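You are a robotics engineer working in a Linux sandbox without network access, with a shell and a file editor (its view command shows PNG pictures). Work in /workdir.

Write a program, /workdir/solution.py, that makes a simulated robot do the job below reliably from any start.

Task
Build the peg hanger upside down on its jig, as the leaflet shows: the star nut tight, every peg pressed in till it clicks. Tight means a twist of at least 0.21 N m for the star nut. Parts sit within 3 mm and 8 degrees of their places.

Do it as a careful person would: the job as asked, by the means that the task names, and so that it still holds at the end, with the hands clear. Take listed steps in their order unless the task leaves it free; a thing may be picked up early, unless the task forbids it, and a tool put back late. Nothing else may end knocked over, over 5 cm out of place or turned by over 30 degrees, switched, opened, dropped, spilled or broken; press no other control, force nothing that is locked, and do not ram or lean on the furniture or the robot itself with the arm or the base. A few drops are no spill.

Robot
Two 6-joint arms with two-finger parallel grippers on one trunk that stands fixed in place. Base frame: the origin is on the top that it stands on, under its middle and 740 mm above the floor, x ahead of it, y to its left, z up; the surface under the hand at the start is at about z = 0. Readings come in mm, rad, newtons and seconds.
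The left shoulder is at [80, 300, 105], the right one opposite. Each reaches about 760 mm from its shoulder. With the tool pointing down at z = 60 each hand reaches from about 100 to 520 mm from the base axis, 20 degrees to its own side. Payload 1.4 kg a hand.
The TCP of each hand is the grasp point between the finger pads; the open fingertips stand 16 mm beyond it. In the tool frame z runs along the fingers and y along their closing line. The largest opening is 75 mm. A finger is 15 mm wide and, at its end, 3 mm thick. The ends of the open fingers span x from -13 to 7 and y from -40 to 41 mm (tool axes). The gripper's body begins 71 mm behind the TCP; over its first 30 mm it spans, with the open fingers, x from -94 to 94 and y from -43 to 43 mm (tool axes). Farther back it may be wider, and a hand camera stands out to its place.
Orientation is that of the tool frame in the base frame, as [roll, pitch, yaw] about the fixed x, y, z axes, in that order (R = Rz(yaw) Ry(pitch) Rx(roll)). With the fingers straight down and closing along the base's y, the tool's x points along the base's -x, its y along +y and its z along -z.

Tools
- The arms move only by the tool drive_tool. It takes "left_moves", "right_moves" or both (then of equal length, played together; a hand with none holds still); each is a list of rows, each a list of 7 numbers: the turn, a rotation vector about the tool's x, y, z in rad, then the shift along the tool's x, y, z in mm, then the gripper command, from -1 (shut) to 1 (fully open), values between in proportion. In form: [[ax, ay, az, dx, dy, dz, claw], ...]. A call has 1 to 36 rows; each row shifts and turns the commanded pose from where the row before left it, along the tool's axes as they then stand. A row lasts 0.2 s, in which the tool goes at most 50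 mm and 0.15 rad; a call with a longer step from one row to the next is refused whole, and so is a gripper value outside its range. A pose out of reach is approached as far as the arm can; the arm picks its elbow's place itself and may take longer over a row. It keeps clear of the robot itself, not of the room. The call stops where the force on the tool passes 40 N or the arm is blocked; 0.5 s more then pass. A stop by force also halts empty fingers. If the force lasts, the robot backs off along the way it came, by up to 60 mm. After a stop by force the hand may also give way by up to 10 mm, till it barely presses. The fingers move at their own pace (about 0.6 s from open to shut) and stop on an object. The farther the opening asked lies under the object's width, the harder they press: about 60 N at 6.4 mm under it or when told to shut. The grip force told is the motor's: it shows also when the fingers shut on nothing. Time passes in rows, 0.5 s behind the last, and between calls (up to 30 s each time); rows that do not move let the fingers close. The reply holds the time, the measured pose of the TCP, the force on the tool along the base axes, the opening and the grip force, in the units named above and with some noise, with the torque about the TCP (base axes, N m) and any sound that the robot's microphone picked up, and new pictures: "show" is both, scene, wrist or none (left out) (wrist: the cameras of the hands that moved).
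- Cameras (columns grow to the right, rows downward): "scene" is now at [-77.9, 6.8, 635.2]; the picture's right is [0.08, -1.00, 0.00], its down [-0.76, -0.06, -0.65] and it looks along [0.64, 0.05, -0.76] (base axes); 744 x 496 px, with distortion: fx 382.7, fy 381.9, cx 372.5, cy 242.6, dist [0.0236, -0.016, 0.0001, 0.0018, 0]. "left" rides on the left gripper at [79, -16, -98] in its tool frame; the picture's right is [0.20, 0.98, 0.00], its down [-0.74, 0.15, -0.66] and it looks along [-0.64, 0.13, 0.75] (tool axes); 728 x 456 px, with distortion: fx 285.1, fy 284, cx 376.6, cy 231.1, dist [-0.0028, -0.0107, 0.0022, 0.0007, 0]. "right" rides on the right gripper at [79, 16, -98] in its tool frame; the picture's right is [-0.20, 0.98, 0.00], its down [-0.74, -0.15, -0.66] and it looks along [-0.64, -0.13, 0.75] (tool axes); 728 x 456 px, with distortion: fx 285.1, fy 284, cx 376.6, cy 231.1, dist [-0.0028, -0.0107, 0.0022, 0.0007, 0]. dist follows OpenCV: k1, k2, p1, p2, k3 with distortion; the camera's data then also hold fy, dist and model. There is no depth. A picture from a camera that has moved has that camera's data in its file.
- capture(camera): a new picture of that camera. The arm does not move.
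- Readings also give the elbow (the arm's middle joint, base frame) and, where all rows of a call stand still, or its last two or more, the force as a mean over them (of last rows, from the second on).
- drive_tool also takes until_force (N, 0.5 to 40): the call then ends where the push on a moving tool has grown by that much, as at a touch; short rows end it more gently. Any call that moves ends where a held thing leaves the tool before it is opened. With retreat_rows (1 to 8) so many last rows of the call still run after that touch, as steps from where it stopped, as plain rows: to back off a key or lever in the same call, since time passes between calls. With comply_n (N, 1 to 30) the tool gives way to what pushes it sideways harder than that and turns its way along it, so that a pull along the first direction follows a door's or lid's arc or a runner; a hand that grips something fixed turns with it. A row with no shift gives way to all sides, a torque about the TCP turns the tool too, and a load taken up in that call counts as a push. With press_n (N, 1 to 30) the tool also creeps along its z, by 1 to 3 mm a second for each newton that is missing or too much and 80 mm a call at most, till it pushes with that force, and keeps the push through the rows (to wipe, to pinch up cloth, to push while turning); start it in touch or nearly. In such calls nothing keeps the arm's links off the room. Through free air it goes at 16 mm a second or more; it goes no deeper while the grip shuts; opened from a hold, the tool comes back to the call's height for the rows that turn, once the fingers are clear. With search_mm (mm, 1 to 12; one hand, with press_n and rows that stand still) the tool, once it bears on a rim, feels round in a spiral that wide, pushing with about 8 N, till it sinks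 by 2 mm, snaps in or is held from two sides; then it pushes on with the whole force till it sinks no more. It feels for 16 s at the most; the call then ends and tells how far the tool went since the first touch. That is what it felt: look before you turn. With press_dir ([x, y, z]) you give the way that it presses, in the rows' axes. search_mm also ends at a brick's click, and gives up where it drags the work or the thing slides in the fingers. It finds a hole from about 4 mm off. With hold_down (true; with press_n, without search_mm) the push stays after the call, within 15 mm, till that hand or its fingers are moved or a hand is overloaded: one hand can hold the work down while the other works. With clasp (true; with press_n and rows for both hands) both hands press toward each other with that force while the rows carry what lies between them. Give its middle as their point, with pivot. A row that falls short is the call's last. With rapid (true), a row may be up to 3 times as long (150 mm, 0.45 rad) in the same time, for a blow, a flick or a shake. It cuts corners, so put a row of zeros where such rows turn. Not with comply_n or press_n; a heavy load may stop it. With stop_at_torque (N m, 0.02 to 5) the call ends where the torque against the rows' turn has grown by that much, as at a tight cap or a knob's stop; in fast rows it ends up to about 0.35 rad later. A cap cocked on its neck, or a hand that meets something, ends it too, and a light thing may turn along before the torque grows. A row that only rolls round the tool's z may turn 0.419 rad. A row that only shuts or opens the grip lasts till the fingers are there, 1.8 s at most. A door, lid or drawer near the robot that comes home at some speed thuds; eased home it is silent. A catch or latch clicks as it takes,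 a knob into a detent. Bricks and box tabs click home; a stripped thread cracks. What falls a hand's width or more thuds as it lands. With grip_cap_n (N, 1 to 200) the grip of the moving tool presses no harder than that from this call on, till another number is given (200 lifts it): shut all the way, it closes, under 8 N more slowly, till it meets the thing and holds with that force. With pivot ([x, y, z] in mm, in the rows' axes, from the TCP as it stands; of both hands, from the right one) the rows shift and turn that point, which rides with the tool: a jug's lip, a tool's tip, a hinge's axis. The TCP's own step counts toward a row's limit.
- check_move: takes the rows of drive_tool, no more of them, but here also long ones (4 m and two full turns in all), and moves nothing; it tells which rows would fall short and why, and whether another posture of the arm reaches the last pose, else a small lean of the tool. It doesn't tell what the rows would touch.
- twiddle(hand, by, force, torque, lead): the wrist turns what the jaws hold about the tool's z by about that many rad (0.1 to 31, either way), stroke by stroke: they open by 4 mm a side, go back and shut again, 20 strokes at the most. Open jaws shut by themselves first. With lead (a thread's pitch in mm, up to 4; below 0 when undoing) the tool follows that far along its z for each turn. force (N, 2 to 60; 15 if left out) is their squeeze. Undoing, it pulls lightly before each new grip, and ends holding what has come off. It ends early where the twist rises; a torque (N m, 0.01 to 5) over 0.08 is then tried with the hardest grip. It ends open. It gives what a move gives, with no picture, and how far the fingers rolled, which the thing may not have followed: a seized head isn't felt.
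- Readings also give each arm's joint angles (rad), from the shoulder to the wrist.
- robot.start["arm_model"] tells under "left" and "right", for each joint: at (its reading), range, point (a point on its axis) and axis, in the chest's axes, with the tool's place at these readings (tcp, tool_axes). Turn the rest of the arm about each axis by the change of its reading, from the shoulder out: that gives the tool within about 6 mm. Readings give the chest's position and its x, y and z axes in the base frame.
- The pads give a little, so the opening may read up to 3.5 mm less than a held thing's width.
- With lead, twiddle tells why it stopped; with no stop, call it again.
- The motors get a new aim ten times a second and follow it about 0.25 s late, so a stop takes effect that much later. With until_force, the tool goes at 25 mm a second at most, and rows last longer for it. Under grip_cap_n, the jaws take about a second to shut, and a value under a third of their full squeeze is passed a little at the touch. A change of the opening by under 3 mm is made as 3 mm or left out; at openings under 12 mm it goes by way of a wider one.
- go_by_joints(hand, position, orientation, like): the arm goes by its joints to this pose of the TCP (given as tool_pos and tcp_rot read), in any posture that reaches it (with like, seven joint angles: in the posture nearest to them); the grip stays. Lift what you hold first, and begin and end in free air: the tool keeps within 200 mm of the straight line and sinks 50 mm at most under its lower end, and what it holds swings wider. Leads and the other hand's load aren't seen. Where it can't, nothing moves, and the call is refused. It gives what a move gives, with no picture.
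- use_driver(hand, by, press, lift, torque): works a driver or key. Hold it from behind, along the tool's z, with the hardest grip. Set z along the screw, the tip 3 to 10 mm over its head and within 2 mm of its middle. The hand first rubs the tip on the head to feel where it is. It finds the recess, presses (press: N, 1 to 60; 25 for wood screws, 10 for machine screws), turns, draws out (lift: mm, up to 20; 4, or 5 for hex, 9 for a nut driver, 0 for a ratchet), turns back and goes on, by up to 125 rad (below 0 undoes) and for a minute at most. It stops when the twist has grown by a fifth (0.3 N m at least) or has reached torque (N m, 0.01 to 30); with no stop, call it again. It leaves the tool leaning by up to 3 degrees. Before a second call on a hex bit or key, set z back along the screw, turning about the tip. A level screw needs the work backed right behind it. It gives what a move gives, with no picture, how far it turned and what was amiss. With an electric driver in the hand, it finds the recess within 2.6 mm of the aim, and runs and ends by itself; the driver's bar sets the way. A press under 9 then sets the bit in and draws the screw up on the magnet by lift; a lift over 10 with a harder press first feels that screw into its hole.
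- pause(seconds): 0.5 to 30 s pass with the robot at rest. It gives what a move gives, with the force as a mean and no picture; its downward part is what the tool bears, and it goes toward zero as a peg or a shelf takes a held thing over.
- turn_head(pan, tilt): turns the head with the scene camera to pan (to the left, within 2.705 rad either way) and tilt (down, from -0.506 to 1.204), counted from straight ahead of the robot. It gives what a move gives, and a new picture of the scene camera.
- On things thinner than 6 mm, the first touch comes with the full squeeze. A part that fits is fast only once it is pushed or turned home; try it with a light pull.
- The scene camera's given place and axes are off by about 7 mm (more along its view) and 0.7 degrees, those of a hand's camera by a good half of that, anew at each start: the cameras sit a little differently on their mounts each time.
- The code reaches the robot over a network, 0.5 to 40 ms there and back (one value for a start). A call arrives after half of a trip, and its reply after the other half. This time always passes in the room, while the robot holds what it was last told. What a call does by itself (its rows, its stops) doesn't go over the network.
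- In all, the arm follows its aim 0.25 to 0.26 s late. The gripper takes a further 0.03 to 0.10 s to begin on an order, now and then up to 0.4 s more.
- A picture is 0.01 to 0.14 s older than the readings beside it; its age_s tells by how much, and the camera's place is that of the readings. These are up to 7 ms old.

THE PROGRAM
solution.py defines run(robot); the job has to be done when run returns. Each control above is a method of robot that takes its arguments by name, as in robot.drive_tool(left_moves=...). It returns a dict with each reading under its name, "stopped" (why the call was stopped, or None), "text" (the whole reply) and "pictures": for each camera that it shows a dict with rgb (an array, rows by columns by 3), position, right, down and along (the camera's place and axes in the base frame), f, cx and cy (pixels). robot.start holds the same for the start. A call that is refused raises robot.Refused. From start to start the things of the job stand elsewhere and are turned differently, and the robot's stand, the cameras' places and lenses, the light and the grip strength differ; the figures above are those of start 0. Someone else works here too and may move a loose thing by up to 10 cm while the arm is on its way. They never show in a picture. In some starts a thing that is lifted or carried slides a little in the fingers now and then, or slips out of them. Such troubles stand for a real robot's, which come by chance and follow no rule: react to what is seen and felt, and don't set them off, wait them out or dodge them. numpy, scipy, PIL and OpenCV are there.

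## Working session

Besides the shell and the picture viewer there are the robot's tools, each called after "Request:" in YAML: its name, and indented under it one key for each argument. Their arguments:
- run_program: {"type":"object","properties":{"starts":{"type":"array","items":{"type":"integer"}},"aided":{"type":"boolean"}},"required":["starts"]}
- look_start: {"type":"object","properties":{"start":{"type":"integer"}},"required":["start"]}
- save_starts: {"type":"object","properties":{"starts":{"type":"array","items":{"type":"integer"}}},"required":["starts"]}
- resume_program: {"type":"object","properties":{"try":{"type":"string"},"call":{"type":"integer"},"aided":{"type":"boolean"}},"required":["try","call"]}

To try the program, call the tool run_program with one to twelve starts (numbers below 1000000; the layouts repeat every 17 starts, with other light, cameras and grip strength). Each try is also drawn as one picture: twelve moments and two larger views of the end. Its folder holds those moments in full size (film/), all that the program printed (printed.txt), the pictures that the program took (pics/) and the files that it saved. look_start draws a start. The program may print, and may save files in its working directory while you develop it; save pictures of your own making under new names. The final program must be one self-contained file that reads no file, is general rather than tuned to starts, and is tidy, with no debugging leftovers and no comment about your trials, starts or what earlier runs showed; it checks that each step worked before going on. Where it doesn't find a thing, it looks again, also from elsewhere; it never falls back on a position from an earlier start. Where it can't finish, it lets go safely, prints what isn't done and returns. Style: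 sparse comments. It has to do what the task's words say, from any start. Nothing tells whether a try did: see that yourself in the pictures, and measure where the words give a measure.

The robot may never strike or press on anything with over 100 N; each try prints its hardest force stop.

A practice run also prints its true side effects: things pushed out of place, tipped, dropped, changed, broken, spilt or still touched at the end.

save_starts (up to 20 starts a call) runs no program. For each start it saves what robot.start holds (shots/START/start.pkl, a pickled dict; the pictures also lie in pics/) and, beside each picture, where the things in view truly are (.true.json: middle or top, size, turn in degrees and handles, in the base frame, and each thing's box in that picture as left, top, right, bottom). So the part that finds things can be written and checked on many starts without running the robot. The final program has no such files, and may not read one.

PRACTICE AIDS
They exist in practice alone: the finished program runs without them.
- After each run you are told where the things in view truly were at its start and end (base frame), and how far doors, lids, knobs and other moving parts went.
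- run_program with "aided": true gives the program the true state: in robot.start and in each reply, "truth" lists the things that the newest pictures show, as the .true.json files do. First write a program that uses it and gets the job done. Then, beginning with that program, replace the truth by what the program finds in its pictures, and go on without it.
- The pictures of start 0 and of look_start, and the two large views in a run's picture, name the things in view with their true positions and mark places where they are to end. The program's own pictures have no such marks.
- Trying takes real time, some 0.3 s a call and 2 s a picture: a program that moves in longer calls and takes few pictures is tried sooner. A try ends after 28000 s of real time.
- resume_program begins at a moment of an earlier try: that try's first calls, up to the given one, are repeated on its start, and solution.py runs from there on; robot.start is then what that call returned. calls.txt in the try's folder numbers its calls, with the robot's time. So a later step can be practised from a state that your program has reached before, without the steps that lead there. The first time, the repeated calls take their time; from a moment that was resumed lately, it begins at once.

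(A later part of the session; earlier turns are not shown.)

```bash
cd /workdir; cat src/h_main.py; cat dev/trace.py dev/full.py; cat dev/tr.sh dev/tf.sh
```

```text
# ---------------------------------------------------------------- the nut

class Spanner:
    """A hand that turns the nut, stroke by stroke."""
    TIGHT = .6

    def __init__(self, job):
        self.job, self.nut, self.hub_yaws = job, job.all('nut')[0], []
        obstacles, ways = Obstacles(job.standing(self.nut)), []
        for self.arm, self.lean in itertools.product(job.arms, np.arange(10, 41, 5) * DEG):
            radial = np.arctan2(*(job.hub[:3, 3] - BASE[self.arm.hand])[1::-1])
            headings = radial + np.arange(-120, 121, 10) * DEG
            costs = np.array([self.cost(heading, obstacles) for heading in headings])
            for span in (6, 12, 18):
                for k in range(span + 1, len(costs) - 1):
                    cost = costs[k - span - 1:k + 2].max() + 60 / span + 8 * self.lean
                    ways.append((cost, self.arm, self.lean, headings[k], headings[k - span]))
        cost, self.arm, self.lean, self.first, self.last = min(ways, key=lambda way: way[0])
        if cost > HOPELESS:
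            raise Trouble('no hand can turn the star nut')
        self.heading = self.start()

    @property
    def height(self):
        return self.nut.T[2, 3] - NUT_SEAT

    def grasp(self, heading):
        return Grasp((0, 0, 12), heading, self.lean, 33)

    def place(self):
        return pose(self.job.hub[:3, 3] * [1, 1, 0] + UP * self.nut.T[2, 3])

    def tool(self, heading, rise=0.):
        return shifted(self.place() @ self.grasp(heading).T, UP * rise)

    def cost(self, heading, obstacles):
        way = approach(self.arm, self.tool(heading), self.grasp(heading), 'nut', 6, obstacles)
        return way[0] + crowding(way[1].min()) if way else HOPELESS

    def start(self):
        """The heading at which the pads lie flat on two of the nut's lobes each."""
        return self.first + 10 * DEG - (self.first - yaw_of(self.nut.T) - 20 * DEG) % (60 * DEG)

    def get_on(self):
        self.heading = self.start()
        self.job.reach_round(self.arm, self.nut, self.grasp(self.heading), self.place)

    def get_off(self):
        self.job.withdraw(self.arm, clear_above('nut'))
        self.job.look(self.arm)

    def swing(self, heading, rise=0.):
        count = int(abs(heading - self.heading) / .124) + 1
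        between = np.linspace(self.heading, heading, count + 1)[1:]
        self.heading = heading
        return self.arm.follow([inverse(self.arm.hand, self.tool(h, rise)) for h in between], 16)

    def twist(self, reply):
        return reply[self.arm.hand + '_moment'][2]

    def stroke(self, push):
        """One stroke, cut short where the twist shows that the nut is tight; tells whether it is."""
        near = self.height < 2
        self.swing(self.start())
        self.arm.settle(self.tool(self.heading), .8 if near else 1.6)
        self.arm.shut()
        if not 27 < self.arm.gap < 38:
            raise Trouble('missed the star nut')
        twist = 0.
        while self.heading > self.last + 1e-3:
            turn = -min((60 if not near else 20 if twist < .25 else 6) * DEG, self.heading - self.last)
            self.nut.T = self.nut.T @ upright(0, 0, PITCH * turn / (2 * np.pi), turn)
            twist = self.twist(self.swing(self.heading + turn, -push))
            if twist > self.TIGHT and np.mean([self.twist(self.job.link.call('pause', seconds=.5)) for _ in range(2)]) > self.TIGHT - .05:
                return True
        return False

    def ease(self):
        """Takes the twist off the wrist."""
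        self.arm.play([self.arm.aim + (self.arm.reading - self.arm.aim) * k for k in (.5, 1)])
        self.heading += apart(self.tool(self.heading), self.arm.T)[5]

    def screw(self, height):
        """Screws the nut down to a height, or till it is tight: then it stays gripped."""
        push = .8
        for number in range(45):
            if self.height < height:
                return False
            before = self.height
            if self.stroke(push):
                self.ease()
                return True
            if self.height < 2:
                self.ease()
            self.arm.open(50)
            if number % 4 == 0 or self.height < 2.5:
                self.job.look(self.arm)
                self.hub_yaws.append(yaw_of(inv(self.job.jig) @ self.job.hub))
                push = 3. if self.height > max(before + .5, 5) else .8
        raise Trouble('the star nut does not get tight')

    def square(self):
        """Turns the whole hanger by its tight nut till it lies square on the jig."""
        for _ in range(4):
            self.job.look(self.arm)
            off = self.job.askew()
            if abs(off) < .4 * DEG:
                break
            before = self.arm.T
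            for _ in range(2):
                self.arm.track(self.place() @ upright(0, 0, 0, -off) @ inv(self.place()) @ before, .5)
            self.job.turn_hanger(apart(before, self.arm.T)[5])
        self.ease()


# ---------------------------------------------------------------- the job

class Job(Handler):
    def __init__(self, robot):
        super().__init__(robot)
        self.calibrated, self.tight, self.seat, self.tries = [], False, None, 0

    def seats(self, kind):
        """The free seats for a kind of part, each as the list of poses in which the part may sit there."""
        if kind == 'bar':
            seats = [[self.hub @ T @ upright(PIN_AT, 0, BAR_SEAT)] for T in QUARTERS]
        elif kind in SOCKET_AT:
            seats = [[bar.T @ upright(SOCKET_AT[kind], 0, SOCKET_TOP, yaw) for yaw in (0, np.pi)] for bar in self.all('bar')]
        elif kind == 'green':
            seats = [[pose(apply(self.all('nut')[0].T, UP * NUT_TOP), self.hub[:3, :3]) @ T for T in QUARTERS]]
        else:
            z = NUT_SEAT if kind == 'nut' else DISC_SEAT
            seats = [[self.hub @ upright(0, 0, z, yaw * DEG) for yaw in range(0, 360, 20)]]
        return [seat for seat in seats if all(norm((t.T - seat[0])[:2, 3]) > 12 for t in self.all(kind, 'placed'))]

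    def seat_near(self, kind, T):
        """The seat's pose that is most like T."""
        return min(itertools.chain(*self.seats(kind)), key=lambda S: norm(offset(S, T) * [1, 1, 1, 20, 20, 20]))

    def seat_ways(self, keys, part):
        seats = self.seats(part.kind)
        options = Options(keys, part.kind, seats, ENTRY[part.kind] + 9, self.standing(part))
        return [options.costs(j) for j in range(len(seats))]

    def onward_keys(self, part):
        return list(dict.fromkeys(itertools.chain(*self.seat_ways(list(itertools.product(self.arms, GRASPS[part.kind])), part))))

    def fetch(self, kind):
        """Takes up the next part of a kind, or does what has to come before that."""
        for part in self.all(kind, 'lost'):
            return self.seek(part)
        parts, seats = self.all(kind, 'loose'), self.seats(kind)
        for part in parts:
            if not part.checked and not self.inspect(part):
                raise Trouble(f'the {name_of(kind)} is not where it seemed to be')
        _, (part, j, arm, grasp) = plan_step(self.arms, parts, seats, self.standing(*parts))
        self.seat, self.tries = seats[j][0][:3, 3], 0
        if arm is None:
            return self.make_way(part, self.onward_keys(part))
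        self.pick(arm, part, grasp)

    def set_aside(self, arm, anyhow=False):
        """Puts the held part down where it can be taken afresh; if need be, in a posture in which it will not stay."""
        part = arm.held
        rests = [resting_on_table(part.kind, turn(a * DEG)) for turn in (rx, ry) for a in (-50, -20, 20, 50)] if anyhow else None
        _, _, T = self.best_rest(part, {held_key(arm): (0, None)}, self.onward_keys(part), rests)
        if T is None:
            raise Trouble(f'no place to put the {name_of(arm.held.kind)} down')
        self.put_down(arm, T)

    def mount(self, arm):
        """Puts the held part in its seat."""
        part, self.tries = arm.held, self.tries + 1
        ways = [cheapest(ways) for ways in self.seat_ways([held_key(arm)], part) if ways]
        if not ways or self.tries > 3:
            return self.set_aside(arm)
        chosen = min(ways, key=lambda way: norm(way[2][:3, 3] - self.seat))[2]

        def place():
            return self.seat_near(part.kind, chosen)
        self.bring_over(arm, place, ENTRY[part.kind])
        if part.kind in PEG_HEIGHT:
            self.press_in(arm, self.find_mouth(arm, place))
        elif self.feel_in(arm, place()) > (ENTRY['nut'] - 3.5 if part.kind == 'nut' else 3):
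            raise Trouble(f'the {name_of(part.kind)} does not go down on its seat')
        seat = place()
        self.let_go(arm, 'placed')
        if part.kind in PEG_HEIGHT:
            base = min(self.all('nut' if part.kind == 'green' else 'bar'), key=lambda t: norm(t.middle - part.middle))
            part.T = pose(seat[:3, 3], part.T[:3, :3])
            part.base = base, inv(base.T) @ part.T
        else:
            self.confirm(arm, part, seat)
            part.level = None if part.kind == 'nut' else seat[2, 3]

    def confirm(self, arm, part, seat):
        """Sees that a part that has been let go is in its seat."""
        for swing in (0, .6, -.6):
            if swing:
                arm = self.view_of(part.middle, 170, swing)
            body = self.look(arm)[1].get(part)
            if body and body.found(25) and norm((part.T - seat)[:2, 3]) < 6 and tilt_of(part.T) < 7 * DEG:
                return
        part.state, part.fell = 'lost', True
        raise Trouble(f'the {name_of(part.kind)} did not stay in its seat')

    # -------- the pegs

    def find_mouth(self, arm, place):
        """Dabs the peg on its socket and around it till the stem lies lower than on the rim.
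        On the rim it skids away from the wrist, so the nearer side comes first."""
        self.touch_beside(arm, place)
        touches, nearer = [arm.reading], rz(np.arctan2(*-arm.T[1::-1, 2]))
        for step in at_level(np.vstack([(0, 0), (1, 0), (0, 0), ring(1.2, 5)[1:], (2.4, 0)]), 0) @ nearer.T:
            self.hover(arm, shifted(place(), step), 1.5)
            self.look(arm, [.03] * 3 + [.001] * 3)
            arm.settle(self.tool_for(arm, shifted(place(), step), STEM + 2.5), .45, tip_of(arm), 4)
            found = self.dab(arm, shifted(place(), step))
            rim = np.mean(sorted(apply(arm.pose_at(reading), tip_of(arm))[2] for reading in touches)[-2:])
            if apply(arm.T, tip_of(arm))[2] < rim - .7:
                return found
            touches.append(arm.reading)
        raise Trouble(f'the {name_of(arm.held.kind)} does not find its socket')

    def press(self, arm, T, most):
        """Presses the held peg straight down, ever harder, till it clicks; tells whether it did."""
        def resting():
            return arm.as_read(inverse(arm.hand, self.tool_for(arm, T, max(self.height(arm, T), 0))))
        clicked = False
        for force in range(5, most + 1, 3):
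            reply = arm.play(arm.rows_to([resting() + force * press_lead(arm.hand, arm.q)], 20))
            clicked = bool(re.search('heard:.*(snap|click)', reply['text']))
            if clicked or fell_short(reply):
                break
        for _ in range(2):
            arm.play(arm.rows_to([resting()], 8))
        return clicked

    def press_in(self, arm, T):
        for most in (29, 38, 44):
            if self.press(arm, T, most):
                return
            if self.height(arm, T) > STEM - 3.5:
                break
        if self.height(arm, T) > 1.5:
            raise Trouble(f'the {name_of(arm.held.kind)} does not click in')

    # -------- the nut and the bars under it

    def turn_hanger(self, angle):
        turn = self.hub @ upright(0, 0, 0, angle) @ inv(self.hub)
        for thing in self.things:
            if thing.state == 'placed':
                thing.T = turn @ thing.T

    def crooked(self, bar):
        """How far a bar is turned from where it should lie before tightening, which drags it a little."""
        return wrap(yaw_of(bar.T) - yaw_of(self.hub), np.pi / 2) - .4 * DEG

    def askew(self):
        """How far the bars, taken together, are turned from the jig's rails."""
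        return np.mean([wrap(np.arctan2(*apply(inv(self.jig) @ bar.T, (120, 0, 0))[1::-1]), np.pi / 2) for bar in self.all('bar')])

    def straighten(self, bar):
        """Lines a bar up with the hub, between fingers that are closed to its width."""
        def place():
            return bar.T @ upright(0, 0, 0, -self.crooked(bar))
        grasps = [Grasp((x, 0, lowest_grip(lean) + 1), heading, lean, 23, abs(lean - .1) * 3)
                  for x in (85, 100) for heading in (0, np.pi) for lean in np.arange(-20, 51, 10) * DEG]
        _, key, _ = cheapest(self.ways(list(itertools.product(self.arms, grasps)), bar, place()))
        if key is None:
            return
        arm, grasp = key
        self.reach_round(arm, bar, grasp, place)
        arm.open(16)
        arm.play([arm.aim])
        for _ in range(4):
            bar.T = place()
            self.look(arm)
            if abs(self.crooked(bar)) < .45 * DEG:
                break
            goal = place() @ inv(bar.T) @ arm.T
            arm.track(goal, 0)
            arm.settle(goal, .35, tries=2)
        arm.open(grasp.opening)
        self.withdraw(arm, clear_above('bar'))

    def tighten(self):
        spanner, hub = Spanner(self), self.all('hub')[0]
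        spanner.get_on()
        tight = spanner.screw(1.2)
        if not tight:
            spanner.get_off()
            if spanner.hub_yaws:
                hub.T = upright(*hub.T[:2, 3], 0, yaw_of(self.jig) + np.median(spanner.hub_yaws[-7:]))
            hub.state = 'fixed'
            try:
                for bar in self.all('bar'):
                    if abs(self.crooked(bar)) > .7 * DEG:
                        self.straighten(bar)
            finally:
                hub.state = 'placed'
            spanner.get_on()
            tight = spanner.screw(-3)
        if tight:
            spanner.square()
        spanner.arm.open(50)
        spanner.get_off()
        self.tight = tight and spanner.height < 2.5
        if not self.tight:
            raise Trouble('the star nut is not tight down on the disc')
        spanner.nut.level = NUT_SEAT + .3

    # -------- the whole

    def get_ready(self):
        if not self.things:
            self.find_jig()
        if self.table is None:
            for arm in self.arms:
                self.park(arm)
            self.survey()
        for arm in self.arms[::-1]:
            if arm not in self.calibrated:
                self.calibrate(arm)
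                self.calibrated.append(arm)
        self.all('hub')[0].state = 'placed'

    def left_to_do(self):
        steps = []
        for kind, count in COUNT.items():
            steps += [kind] * (count - len(self.all(kind, 'placed'))) + ['tighten'] * (kind == 'nut' and not self.tight)
        return steps

    def advance(self):
        step, holder = self.left_to_do()[0], next((arm for arm in self.arms if arm.held), None)
        if len(self.calibrated) < len(self.arms):
            self.get_ready()
        elif holder:
            self.mount(holder)
        elif step == 'tighten':
            self.tighten()
        else:
            self.fetch(step)

    def back_off(self):
        """Takes a hand that is among things up into free air."""
        arm = self.busy
        if arm:
            if not arm.held:
                arm.open(min(arm.gap + 14, 50) if arm.claw < -.5 else arm.gap)
            self.withdraw(arm, 45)

    def build(self):
        left, patience = None, 0
        while self.left_to_do():
            patience = patience - 1 if self.left_to_do() == left else 30
            left = self.left_to_do()
            if patience < 0:
                break
            try:
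                self.back_off()
                self.advance()
            except Trouble as trouble:
                print('Trying again:', trouble)
                patience -= 2

    def finish(self):
        for anyhow, arm in itertools.product((False, True, True), self.arms):
            try:
                self.back_off()
                if arm.held:
                    self.set_aside(arm, anyhow)
                self.park(arm)
            except Trouble as trouble:
                print('While clearing up:', trouble)
        left = ['tightening the star nut' if step == 'tighten' else name_of(step) for step in self.left_to_do()]
        print('Not done: ' + ', '.join(left) if left else 'The peg hanger is built.')


def run(robot):
    job = Job(robot)
    try:
        job.build()
    finally:
        job.finish()


# ======== development harness (not part of the final program) ========
import pickle, time, os, traceback
np.set_printoptions(suppress=True, linewidth=200, precision=1, floatmode='fixed')
LOG = open('trace.txt', 'w'); LOOKS = []; CALLS = []; T0 = time.time(); NCALL = [0]
def say(*a):
    print(f'[{NCALL[0]}]', *a, file=LOG, flush=True)
def _wrap(cls, name, before=None, after=None):
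    f = getattr(cls, name)
    def g(self, *a, **k):
        if before: before(self, *a, **k)
        r = f(self, *a, **k)
        if after: after(self, r, *a, **k)
        return r
    setattr(cls, name, g)
_call = Link.call
def _traced(self, tool, **kw):
    r = _call(self, tool, **kw); NCALL[0] += 1
    CALLS.append((tool, kw, {k: v for k, v in r.items() if k != 'pictures'}))
    extra = [l for l in r['text'].split('\n') if l and not re.match(r'(left|right)_|t:|chest|head|(left|right) joints', l)]
    if (extra and tool not in ('capture', 'turn_head')) or r['stopped']: say('   ', tool, r['stopped'], extra)
    return r
Link.call = _traced
def _after_look(self, r, arm, *a, **k):
    view, bodies = r
    say(f'look#{len(LOOKS)}', arm.hand[0], 'cam', offset(view.expected, view.T) * [1, 1, 1, 57, 57, 57],
        ' '.join(f"{t.kind[:2]}{'*' if b.held else ''}:{b.support:.2f}/{b.seen:.0f}" for t, b in bodies.items() if b.seen > 8))
    if arm.held in bodies:
        b = bodies[arm.held]; M = arm.mount
        A, B = M @ b.expected, M @ b.T
        say('      hold moved (tool axes)', B[:3, 3] - A[:3, 3], rotvec(B[:3, :3] @ A[:3, :3].T) * 57, 'part at', (inv(self.hub) @ arm.T @ arm.hold)[:3, 3], rotvec((inv(self.hub) @ arm.T @ arm.hold)[:3, :3]) * 57.3)
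    LOOKS.append(dict(n=NCALL[0], hand=arm.hand, rgb=view.rgb.astype(np.uint8), K=view.K, dist=view.dist, T=view.T, expected=view.expected, spread=view.spread, hidden=np.packbits(view.hidden),
        bodies=[(t.kind, t.state, b.T, b.expected, b.slack, b.held, b.support, b.seen) for t, b in bodies.items()], mount=arm.mount, gap=arm.gap, hub=self.hub))
_wrap(Bench, 'look', after=_after_look)
def _after_settle(self, r, goal, tol, point=(0, 0, 0), *a, **k):
    say('   settle', r, 'miss', apply(self.T, point) - apply(goal, point), 'lag', (self.aim - self.reading) * 1000)
_wrap(Arm, 'settle', after=_after_settle)
def _after_track(self, r, goal, *a, **k):
    say('      track miss', apart(goal, self.T) * [1, 1, 1, 57, 57, 57], 'lead', apart(forward(self.hand, self.wanted), forward(self.hand, self.aim))[:3], 'F', np.array(r[self.hand + '_force']))
_wrap(Arm, 'track', after=_after_track)
_wrap(Arm, 'shut', after=lambda s, r, *a, **k: say('   . shut', s.gap, r[s.hand + '_grasp_force']))
def _cal(s, r, arm):
    k = Calibration.FIRST[arm.hand]; x = s.calibration.x
    say('calibrated', arm.hand, x[k:k + 6] * 57.3, x[k + 18:k + 24] * [1, 1, 1, 57, 57, 57], 'hub', s.hub[:2, 3], round(yaw_of(s.hub) * 57.3, 1))
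_wrap(Bench, 'calibrate', after=_cal)
def _where(t): return f'{t.kind}{t.T[:3, 3].round().astype(int).tolist()}{yaw_of(t.T) * 57.3:.0f}' + (f'/tilt{tilt_of(t.T) * 57.3:.0f}' if tilt_of(t.T) > .05 else '')
_wrap(Bench, 'survey', after=lambda s, r: say('survey', *[_where(t) + '?' * (t.state == 'lost') for t in s.things]))
_wrap(Job, 'pick', before=lambda s, arm, part, g: say('PICK', arm.hand, _where(part), 'lean', round(g.lean * 57.3), 'w', g.width, 'at', g.T[:3, 3], 'heading', round(yaw_of(pose(R=g.T[:3, :3] @ FLIP)) * 57.3), f'real {time.time() - T0:.0f}'))
for _n in ('seek', 'make_way', 'drag', 'straighten'):
    _wrap(Job, _n, before=lambda s, part, *a, _n=_n: say(_n.upper(), _where(part), 'fell' * part.fell), after=lambda s, r, part, *a, _n=_n: say(_n, 'ends', r, _where(part)))
_wrap(Job, 'inspect', after=lambda s, r, part: say('   . inspect', r, _where(part)))
_wrap(Job, 'follow_stand', after=lambda s, r, v: say('follow_stand', r, _where(s.all('stand')[0])))
_wrap(Job, 'put_down', before=lambda s, arm, T: say('PUT DOWN', T[:3, 3], round(yaw_of(T) * 57.3), round(tilt_of(T) * 57.3)))
_wrap(Job, 'feel_in', after=lambda s, r, arm, T: say('   feel_in left', round(r, 1)))
_wrap(Spanner, 'stroke', after=lambda s, r, push: say('   . stroke', r, 'h', round(s.height, 1), 'twist', s.twist(s.job.link.reply), 'push', push))
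_wrap(Spanner, '__init__', after=lambda s, r, job: say('SPANNER', s.arm.hand, round(s.lean * 57.3), round(s.first * 57.3), round(s.last * 57.3), 'h', round(s.height, 1)))
_wrap(Spanner, 'screw', after=lambda s, r, h: assembly(s.job, f'screwed {r} {s.height:.1f}'))
_wrap(Spanner, 'square', after=lambda s, r: assembly(s.job, 'squared'))
_init = Trouble.__init__
def _trouble(self, *a): say('TROUBLE', *a); _init(self, *a)
Trouble.__init__ = _trouble
def _pack(job, v):
    if isinstance(v, Thing): return {'$thing': job.things.index(v)}
    if isinstance(v, Arm): return {'$arm': job.arms.index(v)}
    if isinstance(v, (list, tuple)): return type(v)(_pack(job, x) for x in v)
    return v
def _unpack(job, v):
    if isinstance(v, dict) and '$thing' in v: return job.things[v['$thing']]
    if isinstance(v, dict) and '$arm' in v: return job.arms[v['$arm']]
    if isinstance(v, (list, tuple)): return type(v)(_unpack(job, x) for x in v)
    return v
def checkpoint(job, name):
    P = lambda o, *but: {k: _pack(job, v) for k, v in vars(o).items() if k not in but}
    state = dict(things=[P(t, 'shape') for t in job.things], cal=vars(job.calibration), arms=[P(a, 'link', 'calibration') for a in job.arms], n=NCALL[0],
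        rest=P(job, 'things', 'arms', 'link', 'calibration'), reply={k: v for k, v in job.link.reply.items() if k != 'pictures'})
    pickle.dump(state, open(f'cp_{NCALL[0]:04d}_{name}.pkl', 'wb'))
def restore(robot, path, pause=True):
    state = pickle.load(open('/workdir/runs/' + path, 'rb'))
    class Fake: start = {**state['reply'], 'pictures': pickle.load(open('/workdir/shots/0/start.pkl', 'rb'))['pictures']}
    job = Job(Fake); job.link.robot = robot
    job.things = [Thing(d['kind'], d['T']) for d in state['things']]
    for o, d in [*zip(job.things, state['things']), *zip(job.arms, state['arms']), (job, state['rest'])]:
        vars(o).update({k: _unpack(job, v) for k, v in d.items()})
    vars(job.calibration).update(state['cal'])
    NCALL[0] = state['n']
    return job
def _before_advance(job):
    holder = any(a.held for a in job.arms)
    checkpoint(job, job.left_to_do()[0] + '_held' * holder)
_wrap(Job, 'advance', before=_before_advance)
def assembly(job, label=''):
    J = job.jig
    say('   ASSEMBLY', label, ' '.join(f"{t.kind[:2]}{(inv(J) @ t.T)[:3, 3] if t.kind not in PEG_HEIGHT else ''}{wrap(yaw_of(inv(J) @ t.T), np.pi / 2 if t.kind != 'nut' else np.pi / 3) * 57.3:.1f}" for t in job.things if t.state == 'placed'))
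_wrap(Job, 'confirm', after=lambda s, r, arm, part, seat: say('   seated', part.kind, offset(seat, part.T) * [1, 1, 1, 57, 57, 57]))
_wrap(Job, 'finish', after=lambda s, r: (assembly(s, 'end'), checkpoint(s, 'end')) if s.things else None)
def _tipoff(job, arm, T): return apply(arm.T, tip_of(arm)) - (T[:3, 3] + UP * (ENTRY[arm.held.kind] if arm.held.kind not in PEG_HEIGHT else 0))
_wrap(Job, 'dab', after=lambda s, r, arm, T: say('   . dab off', _tipoff(s, arm, T).round(2).tolist(), 'F', np.array(s.link.reply[arm.hand + '_force'])))
_wrap(Job, 'touch_beside', after=lambda s, r, arm, place: say('   . rim off', _tipoff(s, arm, place()).round(2).tolist()))
_wrap(Job, 'press', after=lambda s, r, arm, T, most: say('   PRESS', r, 'height', round(s.height(arm, T), 1)))
def run(robot):
    try:
        experiment(robot)
    except Exception:
        say(traceback.format_exc()); print(traceback.format_exc()[-1200:])
    finally:
        pickle.dump(LOOKS, open('looks.pkl', 'wb')); pickle.dump(CALLS, open('calls.pkl', 'wb')); say(f'real {time.time() - T0:.0f}')
def whole(job):
    try:
        job.build()
    finally:
        job.finish()
def experiment(robot):
    whole(Job(robot))
#!/bin/bash
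# tr.sh run [lo hi]
awk -F'[][]' -v lo=${2:-0} -v hi=${3:-99999} '$2>=lo && $2<=hi' /workdir/runs/$1/trace.txt | egrep -v "track miss|look#|settle|hold moved|^\[[0-9]+\] +\. " | cut -c1-${W:-230}
#!/bin/bash
awk -F'[][]' -v lo=${2:-0} -v hi=${3:-99999} '$2>=lo && $2<=hi' /workdir/runs/$1/trace.txt | cut -c1-${W:-200}
```

```bash
cd /workdir; ls runs | tail -20; ls runs/023_start20 | head -40; cat dev/vu.py; cat dev/show.py
```

```text
010_start0
011_start0
012_start0
013_start0
014_start0
015_start0
016_start0
017_start0
018_start0
019_start0
020_start0
021_start0
022_start1
022_start3
023_start15
023_start16
023_start20
023_start21
023_start23
023_start28
calls.pkl
calls.txt
cp_0000_bar.pkl
cp_0018_bar.pkl
cp_0034_bar_held.pkl
cp_0053_bar.pkl
cp_0070_bar_held.pkl
cp_0087_bar.pkl
cp_0100_bar_held.pkl
cp_0118_bar.pkl
cp_0131_bar.pkl
cp_0147_bar_held.pkl
cp_0165_disc.pkl
cp_0178_disc_held.pkl
cp_0199_nut.pkl
cp_0211_nut_held.pkl
cp_0227_tighten.pkl
cp_0438_yellow.pkl
cp_0451_yellow_held.pkl
cp_0484_yellow.pkl
cp_0498_yellow_held.pkl
cp_0530_yellow.pkl
cp_0543_yellow_held.pkl
cp_0574_yellow.pkl
cp_0587_yellow_held.pkl
cp_0619_red.pkl
cp_0632_red_held.pkl
cp_0704_red.pkl
cp_0719_red_held.pkl
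cp_0748_red.pkl
cp_0765_red_held.pkl
cp_0808_red.pkl
cp_0821_red_held.pkl
cp_0852_green.pkl
cp_0865_green_held.pkl
cp_0918_end.pkl
film
film.png
looks.pkl
pics
import pickle,time,json,sys,glob,os
for f in sorted(glob.glob('/workdir/src/*.py')): exec(compile(open(f).read(),f,'exec'))
np.set_printoptions(suppress=True, linewidth=170, precision=2)
def load(run): return pickle.load(open(f'/workdir/runs/{run}/log.pkl','rb'))
def shot(s): return pickle.load(open(f'/workdir/shots/{s}/start.pkl','rb'))
def truth(s):
    T={}
    for f in glob.glob(f'/workdir/shots/{s}/pics/*.true.json'):
        for t in json.load(open(f))['things']: T[(t['name'],tuple(t['centre']))]=t
    return list(T.values())
def draw(view,bodies,sc=3,box=None,rot=True,blockers=(),gamma=.75):
    im=cv2.resize((255*(view.rgb/255)**gamma).astype(np.uint8)[...,::-1],None,fx=sc,fy=sc,interpolation=cv2.INTER_CUBIC)
    pts=[]
    if len(bodies): solids=solids_seen(view,[*bodies,*blockers])
    for b in bodies:
        idx=visible_edges(view,b,solids)[0]
        uv=view.pixels(apply(b.in_camera(view),b.shape.points[idx])); pts.append(uv)
        for u,v in (uv+.5)*sc-.5: cv2.circle(im,(int(u*16),int(v*16)),14,(255,0,255),-1,cv2.LINE_AA,4)
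    if box is not None:
        p=np.vstack([pts[i] for i in box])
        if len(p):
            lo=np.maximum(p.min(0)-15,0)*sc; hi=(p.max(0)+15)*sc
            im=im[int(lo[1]):int(hi[1]),int(lo[0]):int(hi[0])]
    return im[::-1,::-1].copy() if rot else im
def mont(ims,out,cols,W=None):
    if W: ims=[cv2.resize(i,None,fx=min(W/i.shape[1],W*.75/i.shape[0]),fy=min(W/i.shape[1],W*.75/i.shape[0]),interpolation=cv2.INTER_AREA) for i in ims]
    H=max(i.shape[0] for i in ims); W=max(i.shape[1] for i in ims)
    ims=[cv2.copyMakeBorder(i,0,H-i.shape[0],0,W-i.shape[1],0) for i in ims]
    while len(ims)%cols: ims.append(np.zeros_like(ims[0]))
    cv2.imwrite(out,np.vstack([np.hstack(ims[i:i+cols]) for i in range(0,len(ims),cols)]))
def looks(run): return pickle.load(open(f'/workdir/runs/{run}/looks.pkl','rb'))
def unpack(L):
    v=View.__new__(View); v.rgb=L['rgb'].astype(np.float32); v.K=L['K']; v.dist=L['dist']; v.T=L['T']; v.expected=L['expected']; v.spread=L['spread']
    v.size=np.array(v.rgb.shape[1::-1]); v.hidden=np.unpackbits(L['hidden'])[:v.rgb.shape[0]*v.rgb.shape[1]].reshape(v.rgb.shape[:2])>0; v.maps={}
    B=[]
    for kind,state,T,exp,slack,held,sup,seen in L['bodies']:
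        b=Body(SHAPES[kind],T,slack,held); b.expected=exp; b.kind=kind; b.state=state; B.append(b)
    return v,B
def around(v,B,X,half,sc=5,marks=True):
    u,w=v.project(np.array(X,float)[None])[0]
    im=draw(v,B if marks else [],sc,rot=False)
    x0,y0=int(max(u-half,0)*sc),int(max(w-half*.75,0)*sc)
    return im[y0:y0+int(1.5*half*sc),x0:x0+int(2*half*sc)][::-1,::-1].copy()
exec(open('/workdir/dev/vu.py').read())
# show.py run look[:kind[:half]] ...
L=looks(sys.argv[1]); ims=[]
for a in sys.argv[2:]:
    p=a.split(':'); v,B=unpack(L[int(p[0])])
    if len(p)==1: im=draw(v,B,1)
    else:
        kind=p[1].rstrip('*'); c=[b for b in B if b.kind.startswith(kind) and b.held==p[1].endswith('*')]
        b=min(c,key=lambda b:norm(b.in_camera(v)[:3,3])); half=int(p[2]) if len(p)>2 else 90
        im=around(v,B,apply(v.T@b.in_camera(v),b.shape.middle),half,max(2,round(300/half)))
    ims.append(im)
mont(ims,'/tmp/s.png',3 if len(ims)>4 else 2,640)
```

View /workdir/start0/pics/000_scene.png

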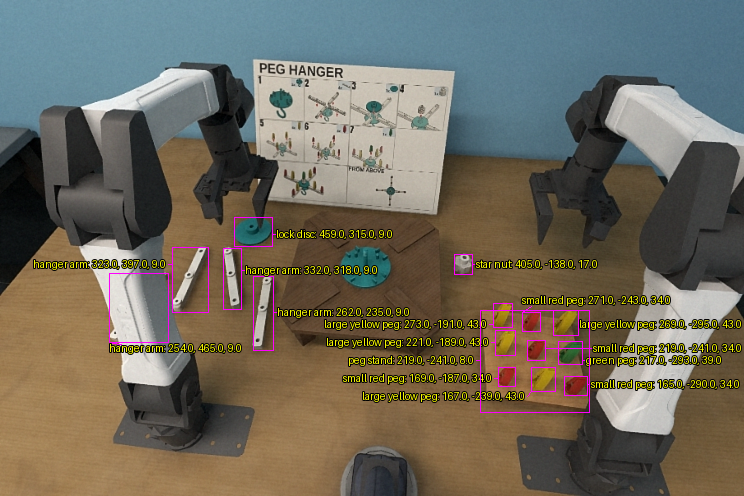

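```bash
cd /workdir; ls runs/023_start20 | tail -8; ls runs/023_start20/film; cat runs/023_start20/printed.txt; for s in 20 21 23; do echo == $s; grep -E "ASSEMBLY|SPANNER|STRAIGHTEN|seated" runs/023_start$s/trace.txt | cut -c1-330; done
```

```text
cp_0918_end.pkl
film
film.png
looks.pkl
pics
printed.txt
solution.py
trace.txt
00_0s.png
01_32s.png
02_67s.png
03_116s.png
04_172s.png
05_239s.png
06_331s.png
07_463s.png
08_603s.png
09_744s.png
10_869s.png
11_1015s.png
The peg hanger is built.
== 20
[53]    seated bar [-0.4  0.8  0.1  0.1 -0.1 -0.1]
[87]    seated bar [ 0.2 -1.0 -0.1 -0.1 -0.1  0.2]
[118]    seated bar [ 0.8 -0.6  0.1 -0.2 -0.0  0.2]
[165]    seated bar [-0.7  1.4  0.8  0.4  0.3 -0.3]
[199]    seated disc [ 0.8 -0.7  0.2 -0.2 -0.1 -0.1]
[227]    seated nut [ 0.1 -0.5  7.8 -0.3 -0.2  0.4]
[227] SPANNER right 10 71 -49 h 7.8
[350]    ASSEMBLY screwed False 1.1 hu[ 0.1 -0.1 -0.0]-0.8 ba[ 2.1 26.3 93.8]-3.9 ba[-26.2   2.0  93.8]-0.8 ba[ -2.2 -27.4  93.8]0.1 ba[27.1 -2.3 93.9]-0.6 di[  0.9  -0.5 107.4]-39.9 nu[  0.1  -0.5 126.2]-3.5
[352] STRAIGHTEN bar[307, -226, 94]133 
[364] STRAIGHTEN bar[306, -263, 94]-135 
[376] STRAIGHTEN bar[345, -227, 94]46 
[424]    ASSEMBLY screwed True 0.3 hu[ 0.1 -0.0 -0.0]0.1 ba[ 2.3 26.5 93.8]0.2 ba[-26.3   2.2  93.8]0.3 ba[ -2.3 -27.3  93.8]-0.2 ba[27.0 -2.3 93.8]0.2 di[  0.9  -0.4 107.5]-39.9 nu[ -0.1  -0.3 125.4]-13.9
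[435]    ASSEMBLY squared hu[ 0.2 -0.3 -0.0]-2.6 ba[ 2.0 26.0 93.8]1.3 ba[-26.1   1.5  93.9]1.4 ba[ -1.5 -28.5  93.8]0.8 ba[27.3 -2.0 93.9]0.8 di[  1.1  -0.5 107.6]-38.1 nu[  0.5  -0.6 125.3]-3.8
[918]    ASSEMBLY end hu[ 0.2 -0.4  0.0]-2.1 ye2.1 ye2.6 ye1.8 ye2.4 re2.2 re2.4 re1.9 re2.7 gr-1.9 ba[ 1.6 26.2 93.8]1.9 ba[-25.4   1.5  93.9]2.5 ba[ -1.1 -27.5  93.8]1.6 ba[27.7 -2.1 93.9]2.1 di[  1.2  -0.5 107.6]-37.8 nu[  0.2  -0.2 126.0]-3.8
== 21
[59]    seated bar [ 0.7 -0.3  0.1  0.3  0.1 -0.2]
[89]    seated bar [ 0.9 -0.1  0.2  0.1 -0.1 -0.2]
[118]    seated bar [-0.1  0.1  0.2 -0.2  0.2 -0.3]
[196]    seated bar [-1.2  0.5 -0.3 -0.1  0.1  0.1]
[241]    seated disc [ 1.2  0.1 -0.1 -0.3 -0.1  0.0]
[328]    seated nut [ 0.0  0.7  8.3  0.6 -0.1  1.1]
[328] SPANNER left 15 15 -105 h 8.3
[447]    ASSEMBLY screwed False 1.0 hu[ 0.1 -0.0  0.0]-3.5 ba[26.7 -1.8 93.9]-0.1 ba[ 2.1 26.8 93.9]-0.4 ba[ -2.0 -26.6  93.8]-1.2 ba[-27.1   1.9  93.8]-0.7 di[  0.2   0.6 107.7]-39.6 nu[ -0.3  -0.5 126.1]4.0
[449] STRAIGHTEN bar[342, 55, 94]43 
[461] STRAIGHTEN bar[304, 59, 94]133 
[473] STRAIGHTEN bar[338, 17, 94]-48 
[486] STRAIGHTEN bar[300, 21, 94]-137 
[549]    ASSEMBLY screwed True 0.2 hu[-0.1  0.0  0.1]-3.6 ba[26.6 -2.0 93.9]-2.3 ba[ 2.1 26.4 93.9]-2.7 ba[ -2.1 -26.5  93.9]-2.6 ba[-27.2   2.1  93.9]-2.2 di[  0.3   0.4 107.7]-39.6 nu[ -0.3  -0.2 125.3]13.3
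[557]    ASSEMBLY squared hu[0.9 0.4 0.0]-0.5 ba[27.5 -0.4 93.9]0.7 ba[ 1.6 26.8 93.8]0.1 ba[ -0.4 -26.6  93.9]1.0 ba[-25.9   1.1  93.8]1.0 di[  1.1   0.7 107.6]-36.0 nu[  1.0  -0.4 125.2]21.4
[1453]    ASSEMBLY end hu[ 0.2 -0.0  0.0]-0.8 ye1.1 ye0.7 ye0.4 ye0.6 re0.8 re1.0 re1.0 re0.5 gr-0.8 ba[27.8  0.2 93.8]0.7 ba[ 0.9 26.6 93.8]0.5 ba[ -0.3 -26.6  93.9]0.6 ba[-27.2   1.7  93.8]0.7 di[  0.8   0.5 107.6]-35.9 nu[  0.4   0.0 126.0]22.4
== 23
[84]    seated bar [-0.4 -1.0 -0.3 -0.0  0.1  0.3]
[136]    seated bar [ 0.6 -1.6  0.2  0.3  0.1 -0.2]
[193]    seated bar [ 0.4 -0.6  0.5  0.0  0.0 -0.0]
[231]    seated bar [ 0.6  1.2 -0.2  0.2 -0.2  0.0]
[307]    seated disc [ 1.3  0.3  0.1 -0.0 -0.0  0.1]
[336]    seated nut [ 0.6  0.1  8.4 -0.3 -0.3 -0.4]
[336] SPANNER left 20 17 -103 h 8.4
[444]    ASSEMBLY screwed False 1.2 hu[ 0.1 -0.0 -0.0]-3.6 ba[ 2.3 26.9 93.8]-0.2 ba[-27.5   2.1  93.8]-0.4 ba[ -2.1 -26.3  93.8]-2.9 di[  0.2   0.6 107.6]-29.9 nu[ -0.2  -0.4 126.3]4.6 ba[26.6 -1.7 93.8]-2.1
[446] STRAIGHTEN bar[311, 71, 94]135 
[458] STRAIGHTEN bar[307, 33, 94]-136 
[473] STRAIGHTEN bar[348, 68, 94]42 
[533]    ASSEMBLY screwed True 0.2 hu[0.1 0.0 0.0]-3.7 ba[ 2.3 26.8 93.8]-3.8 ba[-27.1   2.2  93.8]-2.7 ba[ -2.1 -26.2  93.8]-2.7 di[  0.1   0.8 107.6]-29.8 nu[ -0.1  -0.2 125.3]-9.2 ba[26.5 -1.7 93.9]-3.2
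[541]    ASSEMBLY squared hu[ 0.5 -0.9 -0.0]-0.1 ba[ 1.0 26.9 93.8]-0.5 ba[-26.7  -0.3  94.0]0.5 ba[ -1.5 -27.0  93.9]1.1 di[  0.8  -0.7 107.7]-26.1 nu[  0.4  -1.4 125.6]1.4 ba[26.8 -1.2 93.9]-0.4
[971]    ASSEMBLY end hu[-0.1 -0.1  0.0]2.1 ye3.1 ye3.7 ye2.9 ye2.4 re3.3 re2.6 re3.5 re3.0 gr1.9 ba[-0.9 26.7 93.9]2.7 ba[-27.1  -1.3  93.7]3.1 ba[  0.7 -26.9  93.9]3.7 di[  0.4   0.4 107.6]-26.0 nu[  0.2  -0.1 125.6]5.8 ba[26.7  0.7 93.8]3.0
```

```bash
cd /workdir; ls runs/023_start20/pics | head -8; ls runs/023_start20/pics | wc -l; ls runs/023_start20/pics | grep -c true; ls shots; cat shots/15/pics/*scene*.true.json | head -c 2500
```

```text
000_left.json
000_left.png
000_right.json
000_right.png
000_scene.json
000_scene.png
004_scene.json
004_scene.png
286
0
0
1
10
11
12
13
14
15
16
2
3
4
5
6
7
8
9
{"time_s": 0.0, "things": [{"name": "hanger arm", "centre": [523.0, 191.0, 9.0], "size": [146.0, 16.0, 18.0], "yaw": -44.0, "tilt": 0, "foot_top_z": [0.0, 18.0], "box": [280, 168, 324, 200]}, {"name": "hanger arm", "centre": [377.0, 271.0, 9.0], "size": [146.0, 16.0, 18.0], "yaw": -39.0, "tilt": 0, "foot_top_z": [0.0, 18.0], "box": [236, 231, 258, 251]}, {"name": "hanger arm", "centre": [636.0, 281.0, 9.0], "size": [146.0, 16.0, 18.0], "yaw": 136.0, "tilt": 0, "foot_top_z": [0.0, 18.0], "box": [263, 142, 298, 168]}, {"name": "hanger arm", "centre": [563.0, 241.0, 9.0], "size": [146.0, 16.0, 18.0], "yaw": -39.0, "tilt": 0, "foot_top_z": [0.0, 18.0], "box": [264, 157, 308, 192]}, {"name": "lock disc", "centre": [674.0, 125.0, 9.0], "size": [80.0, 80.0, 18.0], "yaw": -131.0, "tilt": 0, "foot_top_z": [0.0, 18.0], "box": [318, 140, 346, 159]}, {"name": "large yellow peg", "centre": [125.0, -61.0, 43.0], "size": [15.0, 18.0, 75.0], "yaw": -102.0, "tilt": 0, "foot_top_z": [5.0, 80.0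], "box": [402, 316, 413, 334]}, {"name": "small red peg", "centre": [136.0, -10.0, 34.0], "size": [15.0, 18.0, 59.0], "yaw": -102.0, "tilt": 0, "foot_top_z": [5.0, 64.0], "box": [376, 313, 384, 329]}, {"name": "large yellow peg", "centre": [187.0, -20.0, 43.0], "size": [15.0, 18.0, 75.0], "yaw": -102.0, "tilt": 0, "foot_top_z": [5.0, 80.0], "box": [381, 285, 389, 304]}, {"name": "small red peg", "centre": [115.0, -112.0, 34.0], "size": [15.0, 18.0, 59.0], "yaw": -102.0, "tilt": 0, "foot_top_z": [5.0, 64.0], "box": [429, 325, 440, 340]}, {"name": "large yellow peg", "centre": [238.0, -31.0, 43.0], "size": [15.0, 18.0, 75.0], "yaw": -102.0, "tilt": 0, "foot_top_z": [5.0, 80.0], "box": [385, 262, 394, 281]}, {"name": "small red peg", "centre": [176.0, -71.0, 34.0], "size": [15.0, 18.0, 59.0], "yaw": -102.0, "tilt": 0, "foot_top_z": [5.0, 64.0], "box": [406, 294, 416, 309]}, {"name": "large yellow peg", "centre": [217.0, -133.0, 43.0], "size": [15.0, 18.0, 75.0], "yaw": -102.0, "tilt": 0, "foot_top_z": [5.0, 80.0], "box": [434, 271, 447, 291]}, {"name": "small red peg", "centre": [227.0, -82.0, 34.0], "size": [15.0, 18.0, 59.0], "yaw": -102.0, "tilt": 0, "foot_top_z": [5.0, 64.0], "box": [410, 270, 419, 286]}, {"name": "star nut", "centre": [257.0, -214.0, 17.0], "size": [33.0, 33.0, 33.0], "yaw": -144.0, "tilt": 0, "foot_top_z": [0.0, 33.0], "box": [463, 264, 482, 281]}, {"name": "green peg", "centre": [166.0, -122.0, 39.0], "size": [15.0, 18.0, 67.0], "yaw": -102.0, "tilt": 0, "foot_top
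```

View /workdir/runs/023_start23/film.png

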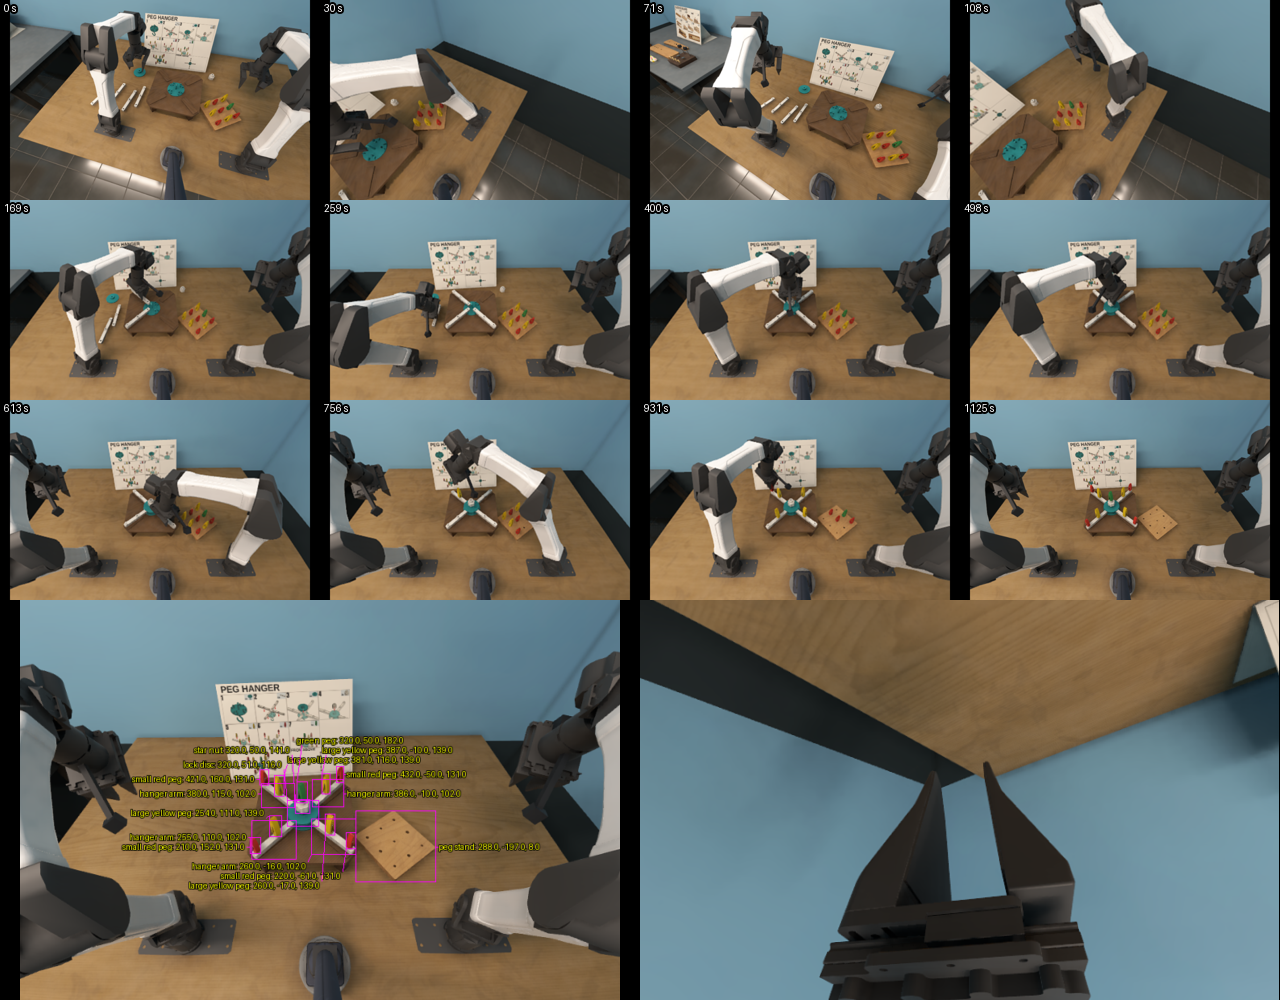

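```bash
cd /workdir; W=220 dev/tf.sh 023_start21 241 312 | grep -v "track miss" | head -70
```

```text
[241] look#39 l cam [-0.2 -0.1 -0.4 -0.0  0.0  0.0] hu:0.64/114 ji:0.79/120 st:0.77/15 ye:0.79/66 re:0.72/37 ba:0.84/158 ba:0.90/48 ba:0.83/60 ba:0.89/140 di:0.75/204
[241]    seated disc [ 1.2  0.1 -0.1 -0.3 -0.1  0.0]
[241] PICK right nut[416, -269, 0]52 lean 20 w 33 at [-1.5  2.6 18.9] heading -60 real 259
[245] look#40 r cam [-0.0 -0.2  0.0  0.0 -0.0 -0.0] nu:0.19/163
[245] TROUBLE the star nut is not where it was
[245] SEEK nut[416, -269, 0]52 
[250] look#41 r cam [ 0.1  0.5 -0.5 -0.2  0.0  0.0] nu:0.21/169
[253] look#42 r cam [ 0.9  0.8 -0.2 -0.2  0.1  0.0] ji:0.25/17 ba:0.32/18
[254] look#43 r cam [ 0.5  1.4 -0.4 -0.3 -0.1 -0.1] ji:0.35/18 ba:0.35/18 nu:0.24/197
[257] look#44 r cam [ 0.0 -0.0 -0.0  0.0 -0.0  0.0] st:0.64/14
[258] look#45 r cam [ 0.0 -0.0 -0.0  0.0  0.0  0.0] st:0.69/14 nu:0.00/190
[258]    . inspect False nut[416, -268, 0]40
[267] look#46 l cam [ 0.1 -0.0 -0.4  0.1 -0.1  0.1] ji:0.79/64 ba:0.84/75 ba:0.85/144
[270] look#47 l cam [-0.6  0.4 -0.4 -0.1 -0.2 -0.1] ji:0.75/64 ba:0.87/218
[273] look#48 l cam [-0.3  0.2 -0.4 -0.2 -0.1 -0.1] hu:0.68/71 ji:0.77/83 ba:0.87/92 ba:0.87/110 ba:0.79/60 di:0.79/86
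[277] look#49 r cam [-0.3 -1.4 -0.3  0.6 -0.4  0.2] hu:0.45/27 ji:0.39/88 ba:0.82/79 ba:0.84/215 di:0.37/16
[281] look#50 l cam [ 0.8 -0.3 -1.0  0.4  0.3  0.2] hu:0.69/64 ji:0.70/84 ba:0.79/127 ba:0.59/32 ba:0.84/91 di:0.85/74
[285] look#51 r cam [-1.7  0.5 -0.2 -0.6 -0.5  0.0] hu:0.00/78 ji:0.60/111 st:0.70/40 ye:0.77/79 ye:0.58/78 ye:0.78/71 re:0.73/65 re:0.74/58 ba:0.00/49 ba:0.86/92 ba:0.83/135 di:0.80/85
[288] look#52 r cam [ 1.8  2.0  0.9 -0.8  0.2  0.2] hu:0.67/85 ji:0.72/88 st:0.81/34 ye:0.78/72 ye:0.56/24 re:0.71/46 ba:0.83/79 ba:0.79/69 ba:0.81/176 di:0.77/102
[291] look#53 r cam [ 2.0  0.8  0.1 -0.2  0.4  0.1] hu:0.59/15 ji:0.75/83 ba:0.83/17 ba:0.86/240
[291] TROUBLE the star nut is not to be found
[291] SEEK nut[416, -269, 0]52 fell
[294] look#54 r cam [ 1.1  1.1 -0.1 -0.5  0.2  0.4] ji:0.71/45 ba:0.85/79
[297] look#55 r cam [0.0 0.0 0.0 0.0 0.0 0.0] 
[298] look#56 r cam [ 0.0  0.0  0.1 -0.0  0.0 -0.0] nu:0.69/187
[298]    . inspect True nut[408, -271, 0]-14
[298] seek ends None nut[408, -271, 0]-14
[298] PICK right nut[408, -271, 0]-14 lean 20 w 33 at [-3.0  0.0 18.9] heading 0 real 324
[301] look#57 r cam [ 0.1  0.2  0.0 -0.0  0.0  0.0] nu:0.72/177
[303] look#58 r cam [ 0.0  0.1  0.0 -0.0  0.0  0.0] nu:0.73/207
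[307]    settle True miss [0.2 0.6 0.2] lag [-3.1  2.0  7.9 -8.8  1.2 -1.1]
[308]    . shut 32.1 58.1
[310] look#59 r cam [0.0 0.0 0.0 0.0 0.0 0.0] nu*:0.80/66
[310]       hold moved (tool axes) [ 1.1  0.4 -1.2] [0.4 1.3 0.2] part at [-152.9 -279.3   41.1] [  0.2   1.3 -57.0]
[312] look#60 r cam [-0.5 -0.5 -0.3  0.2  0.1 -0.2] hu:0.64/117 ji:0.78/123 ba:0.86/206 ba:0.85/189 ba:0.92/14 di:0.75/205 nu*:0.73/68
[312]       hold moved (tool axes) [ 0.2 -0.0 -0.1] [0.0 0.5 0.2] part at [ -1.0  -1.1 171.3] [-0.0  0.7 -0.5]
```

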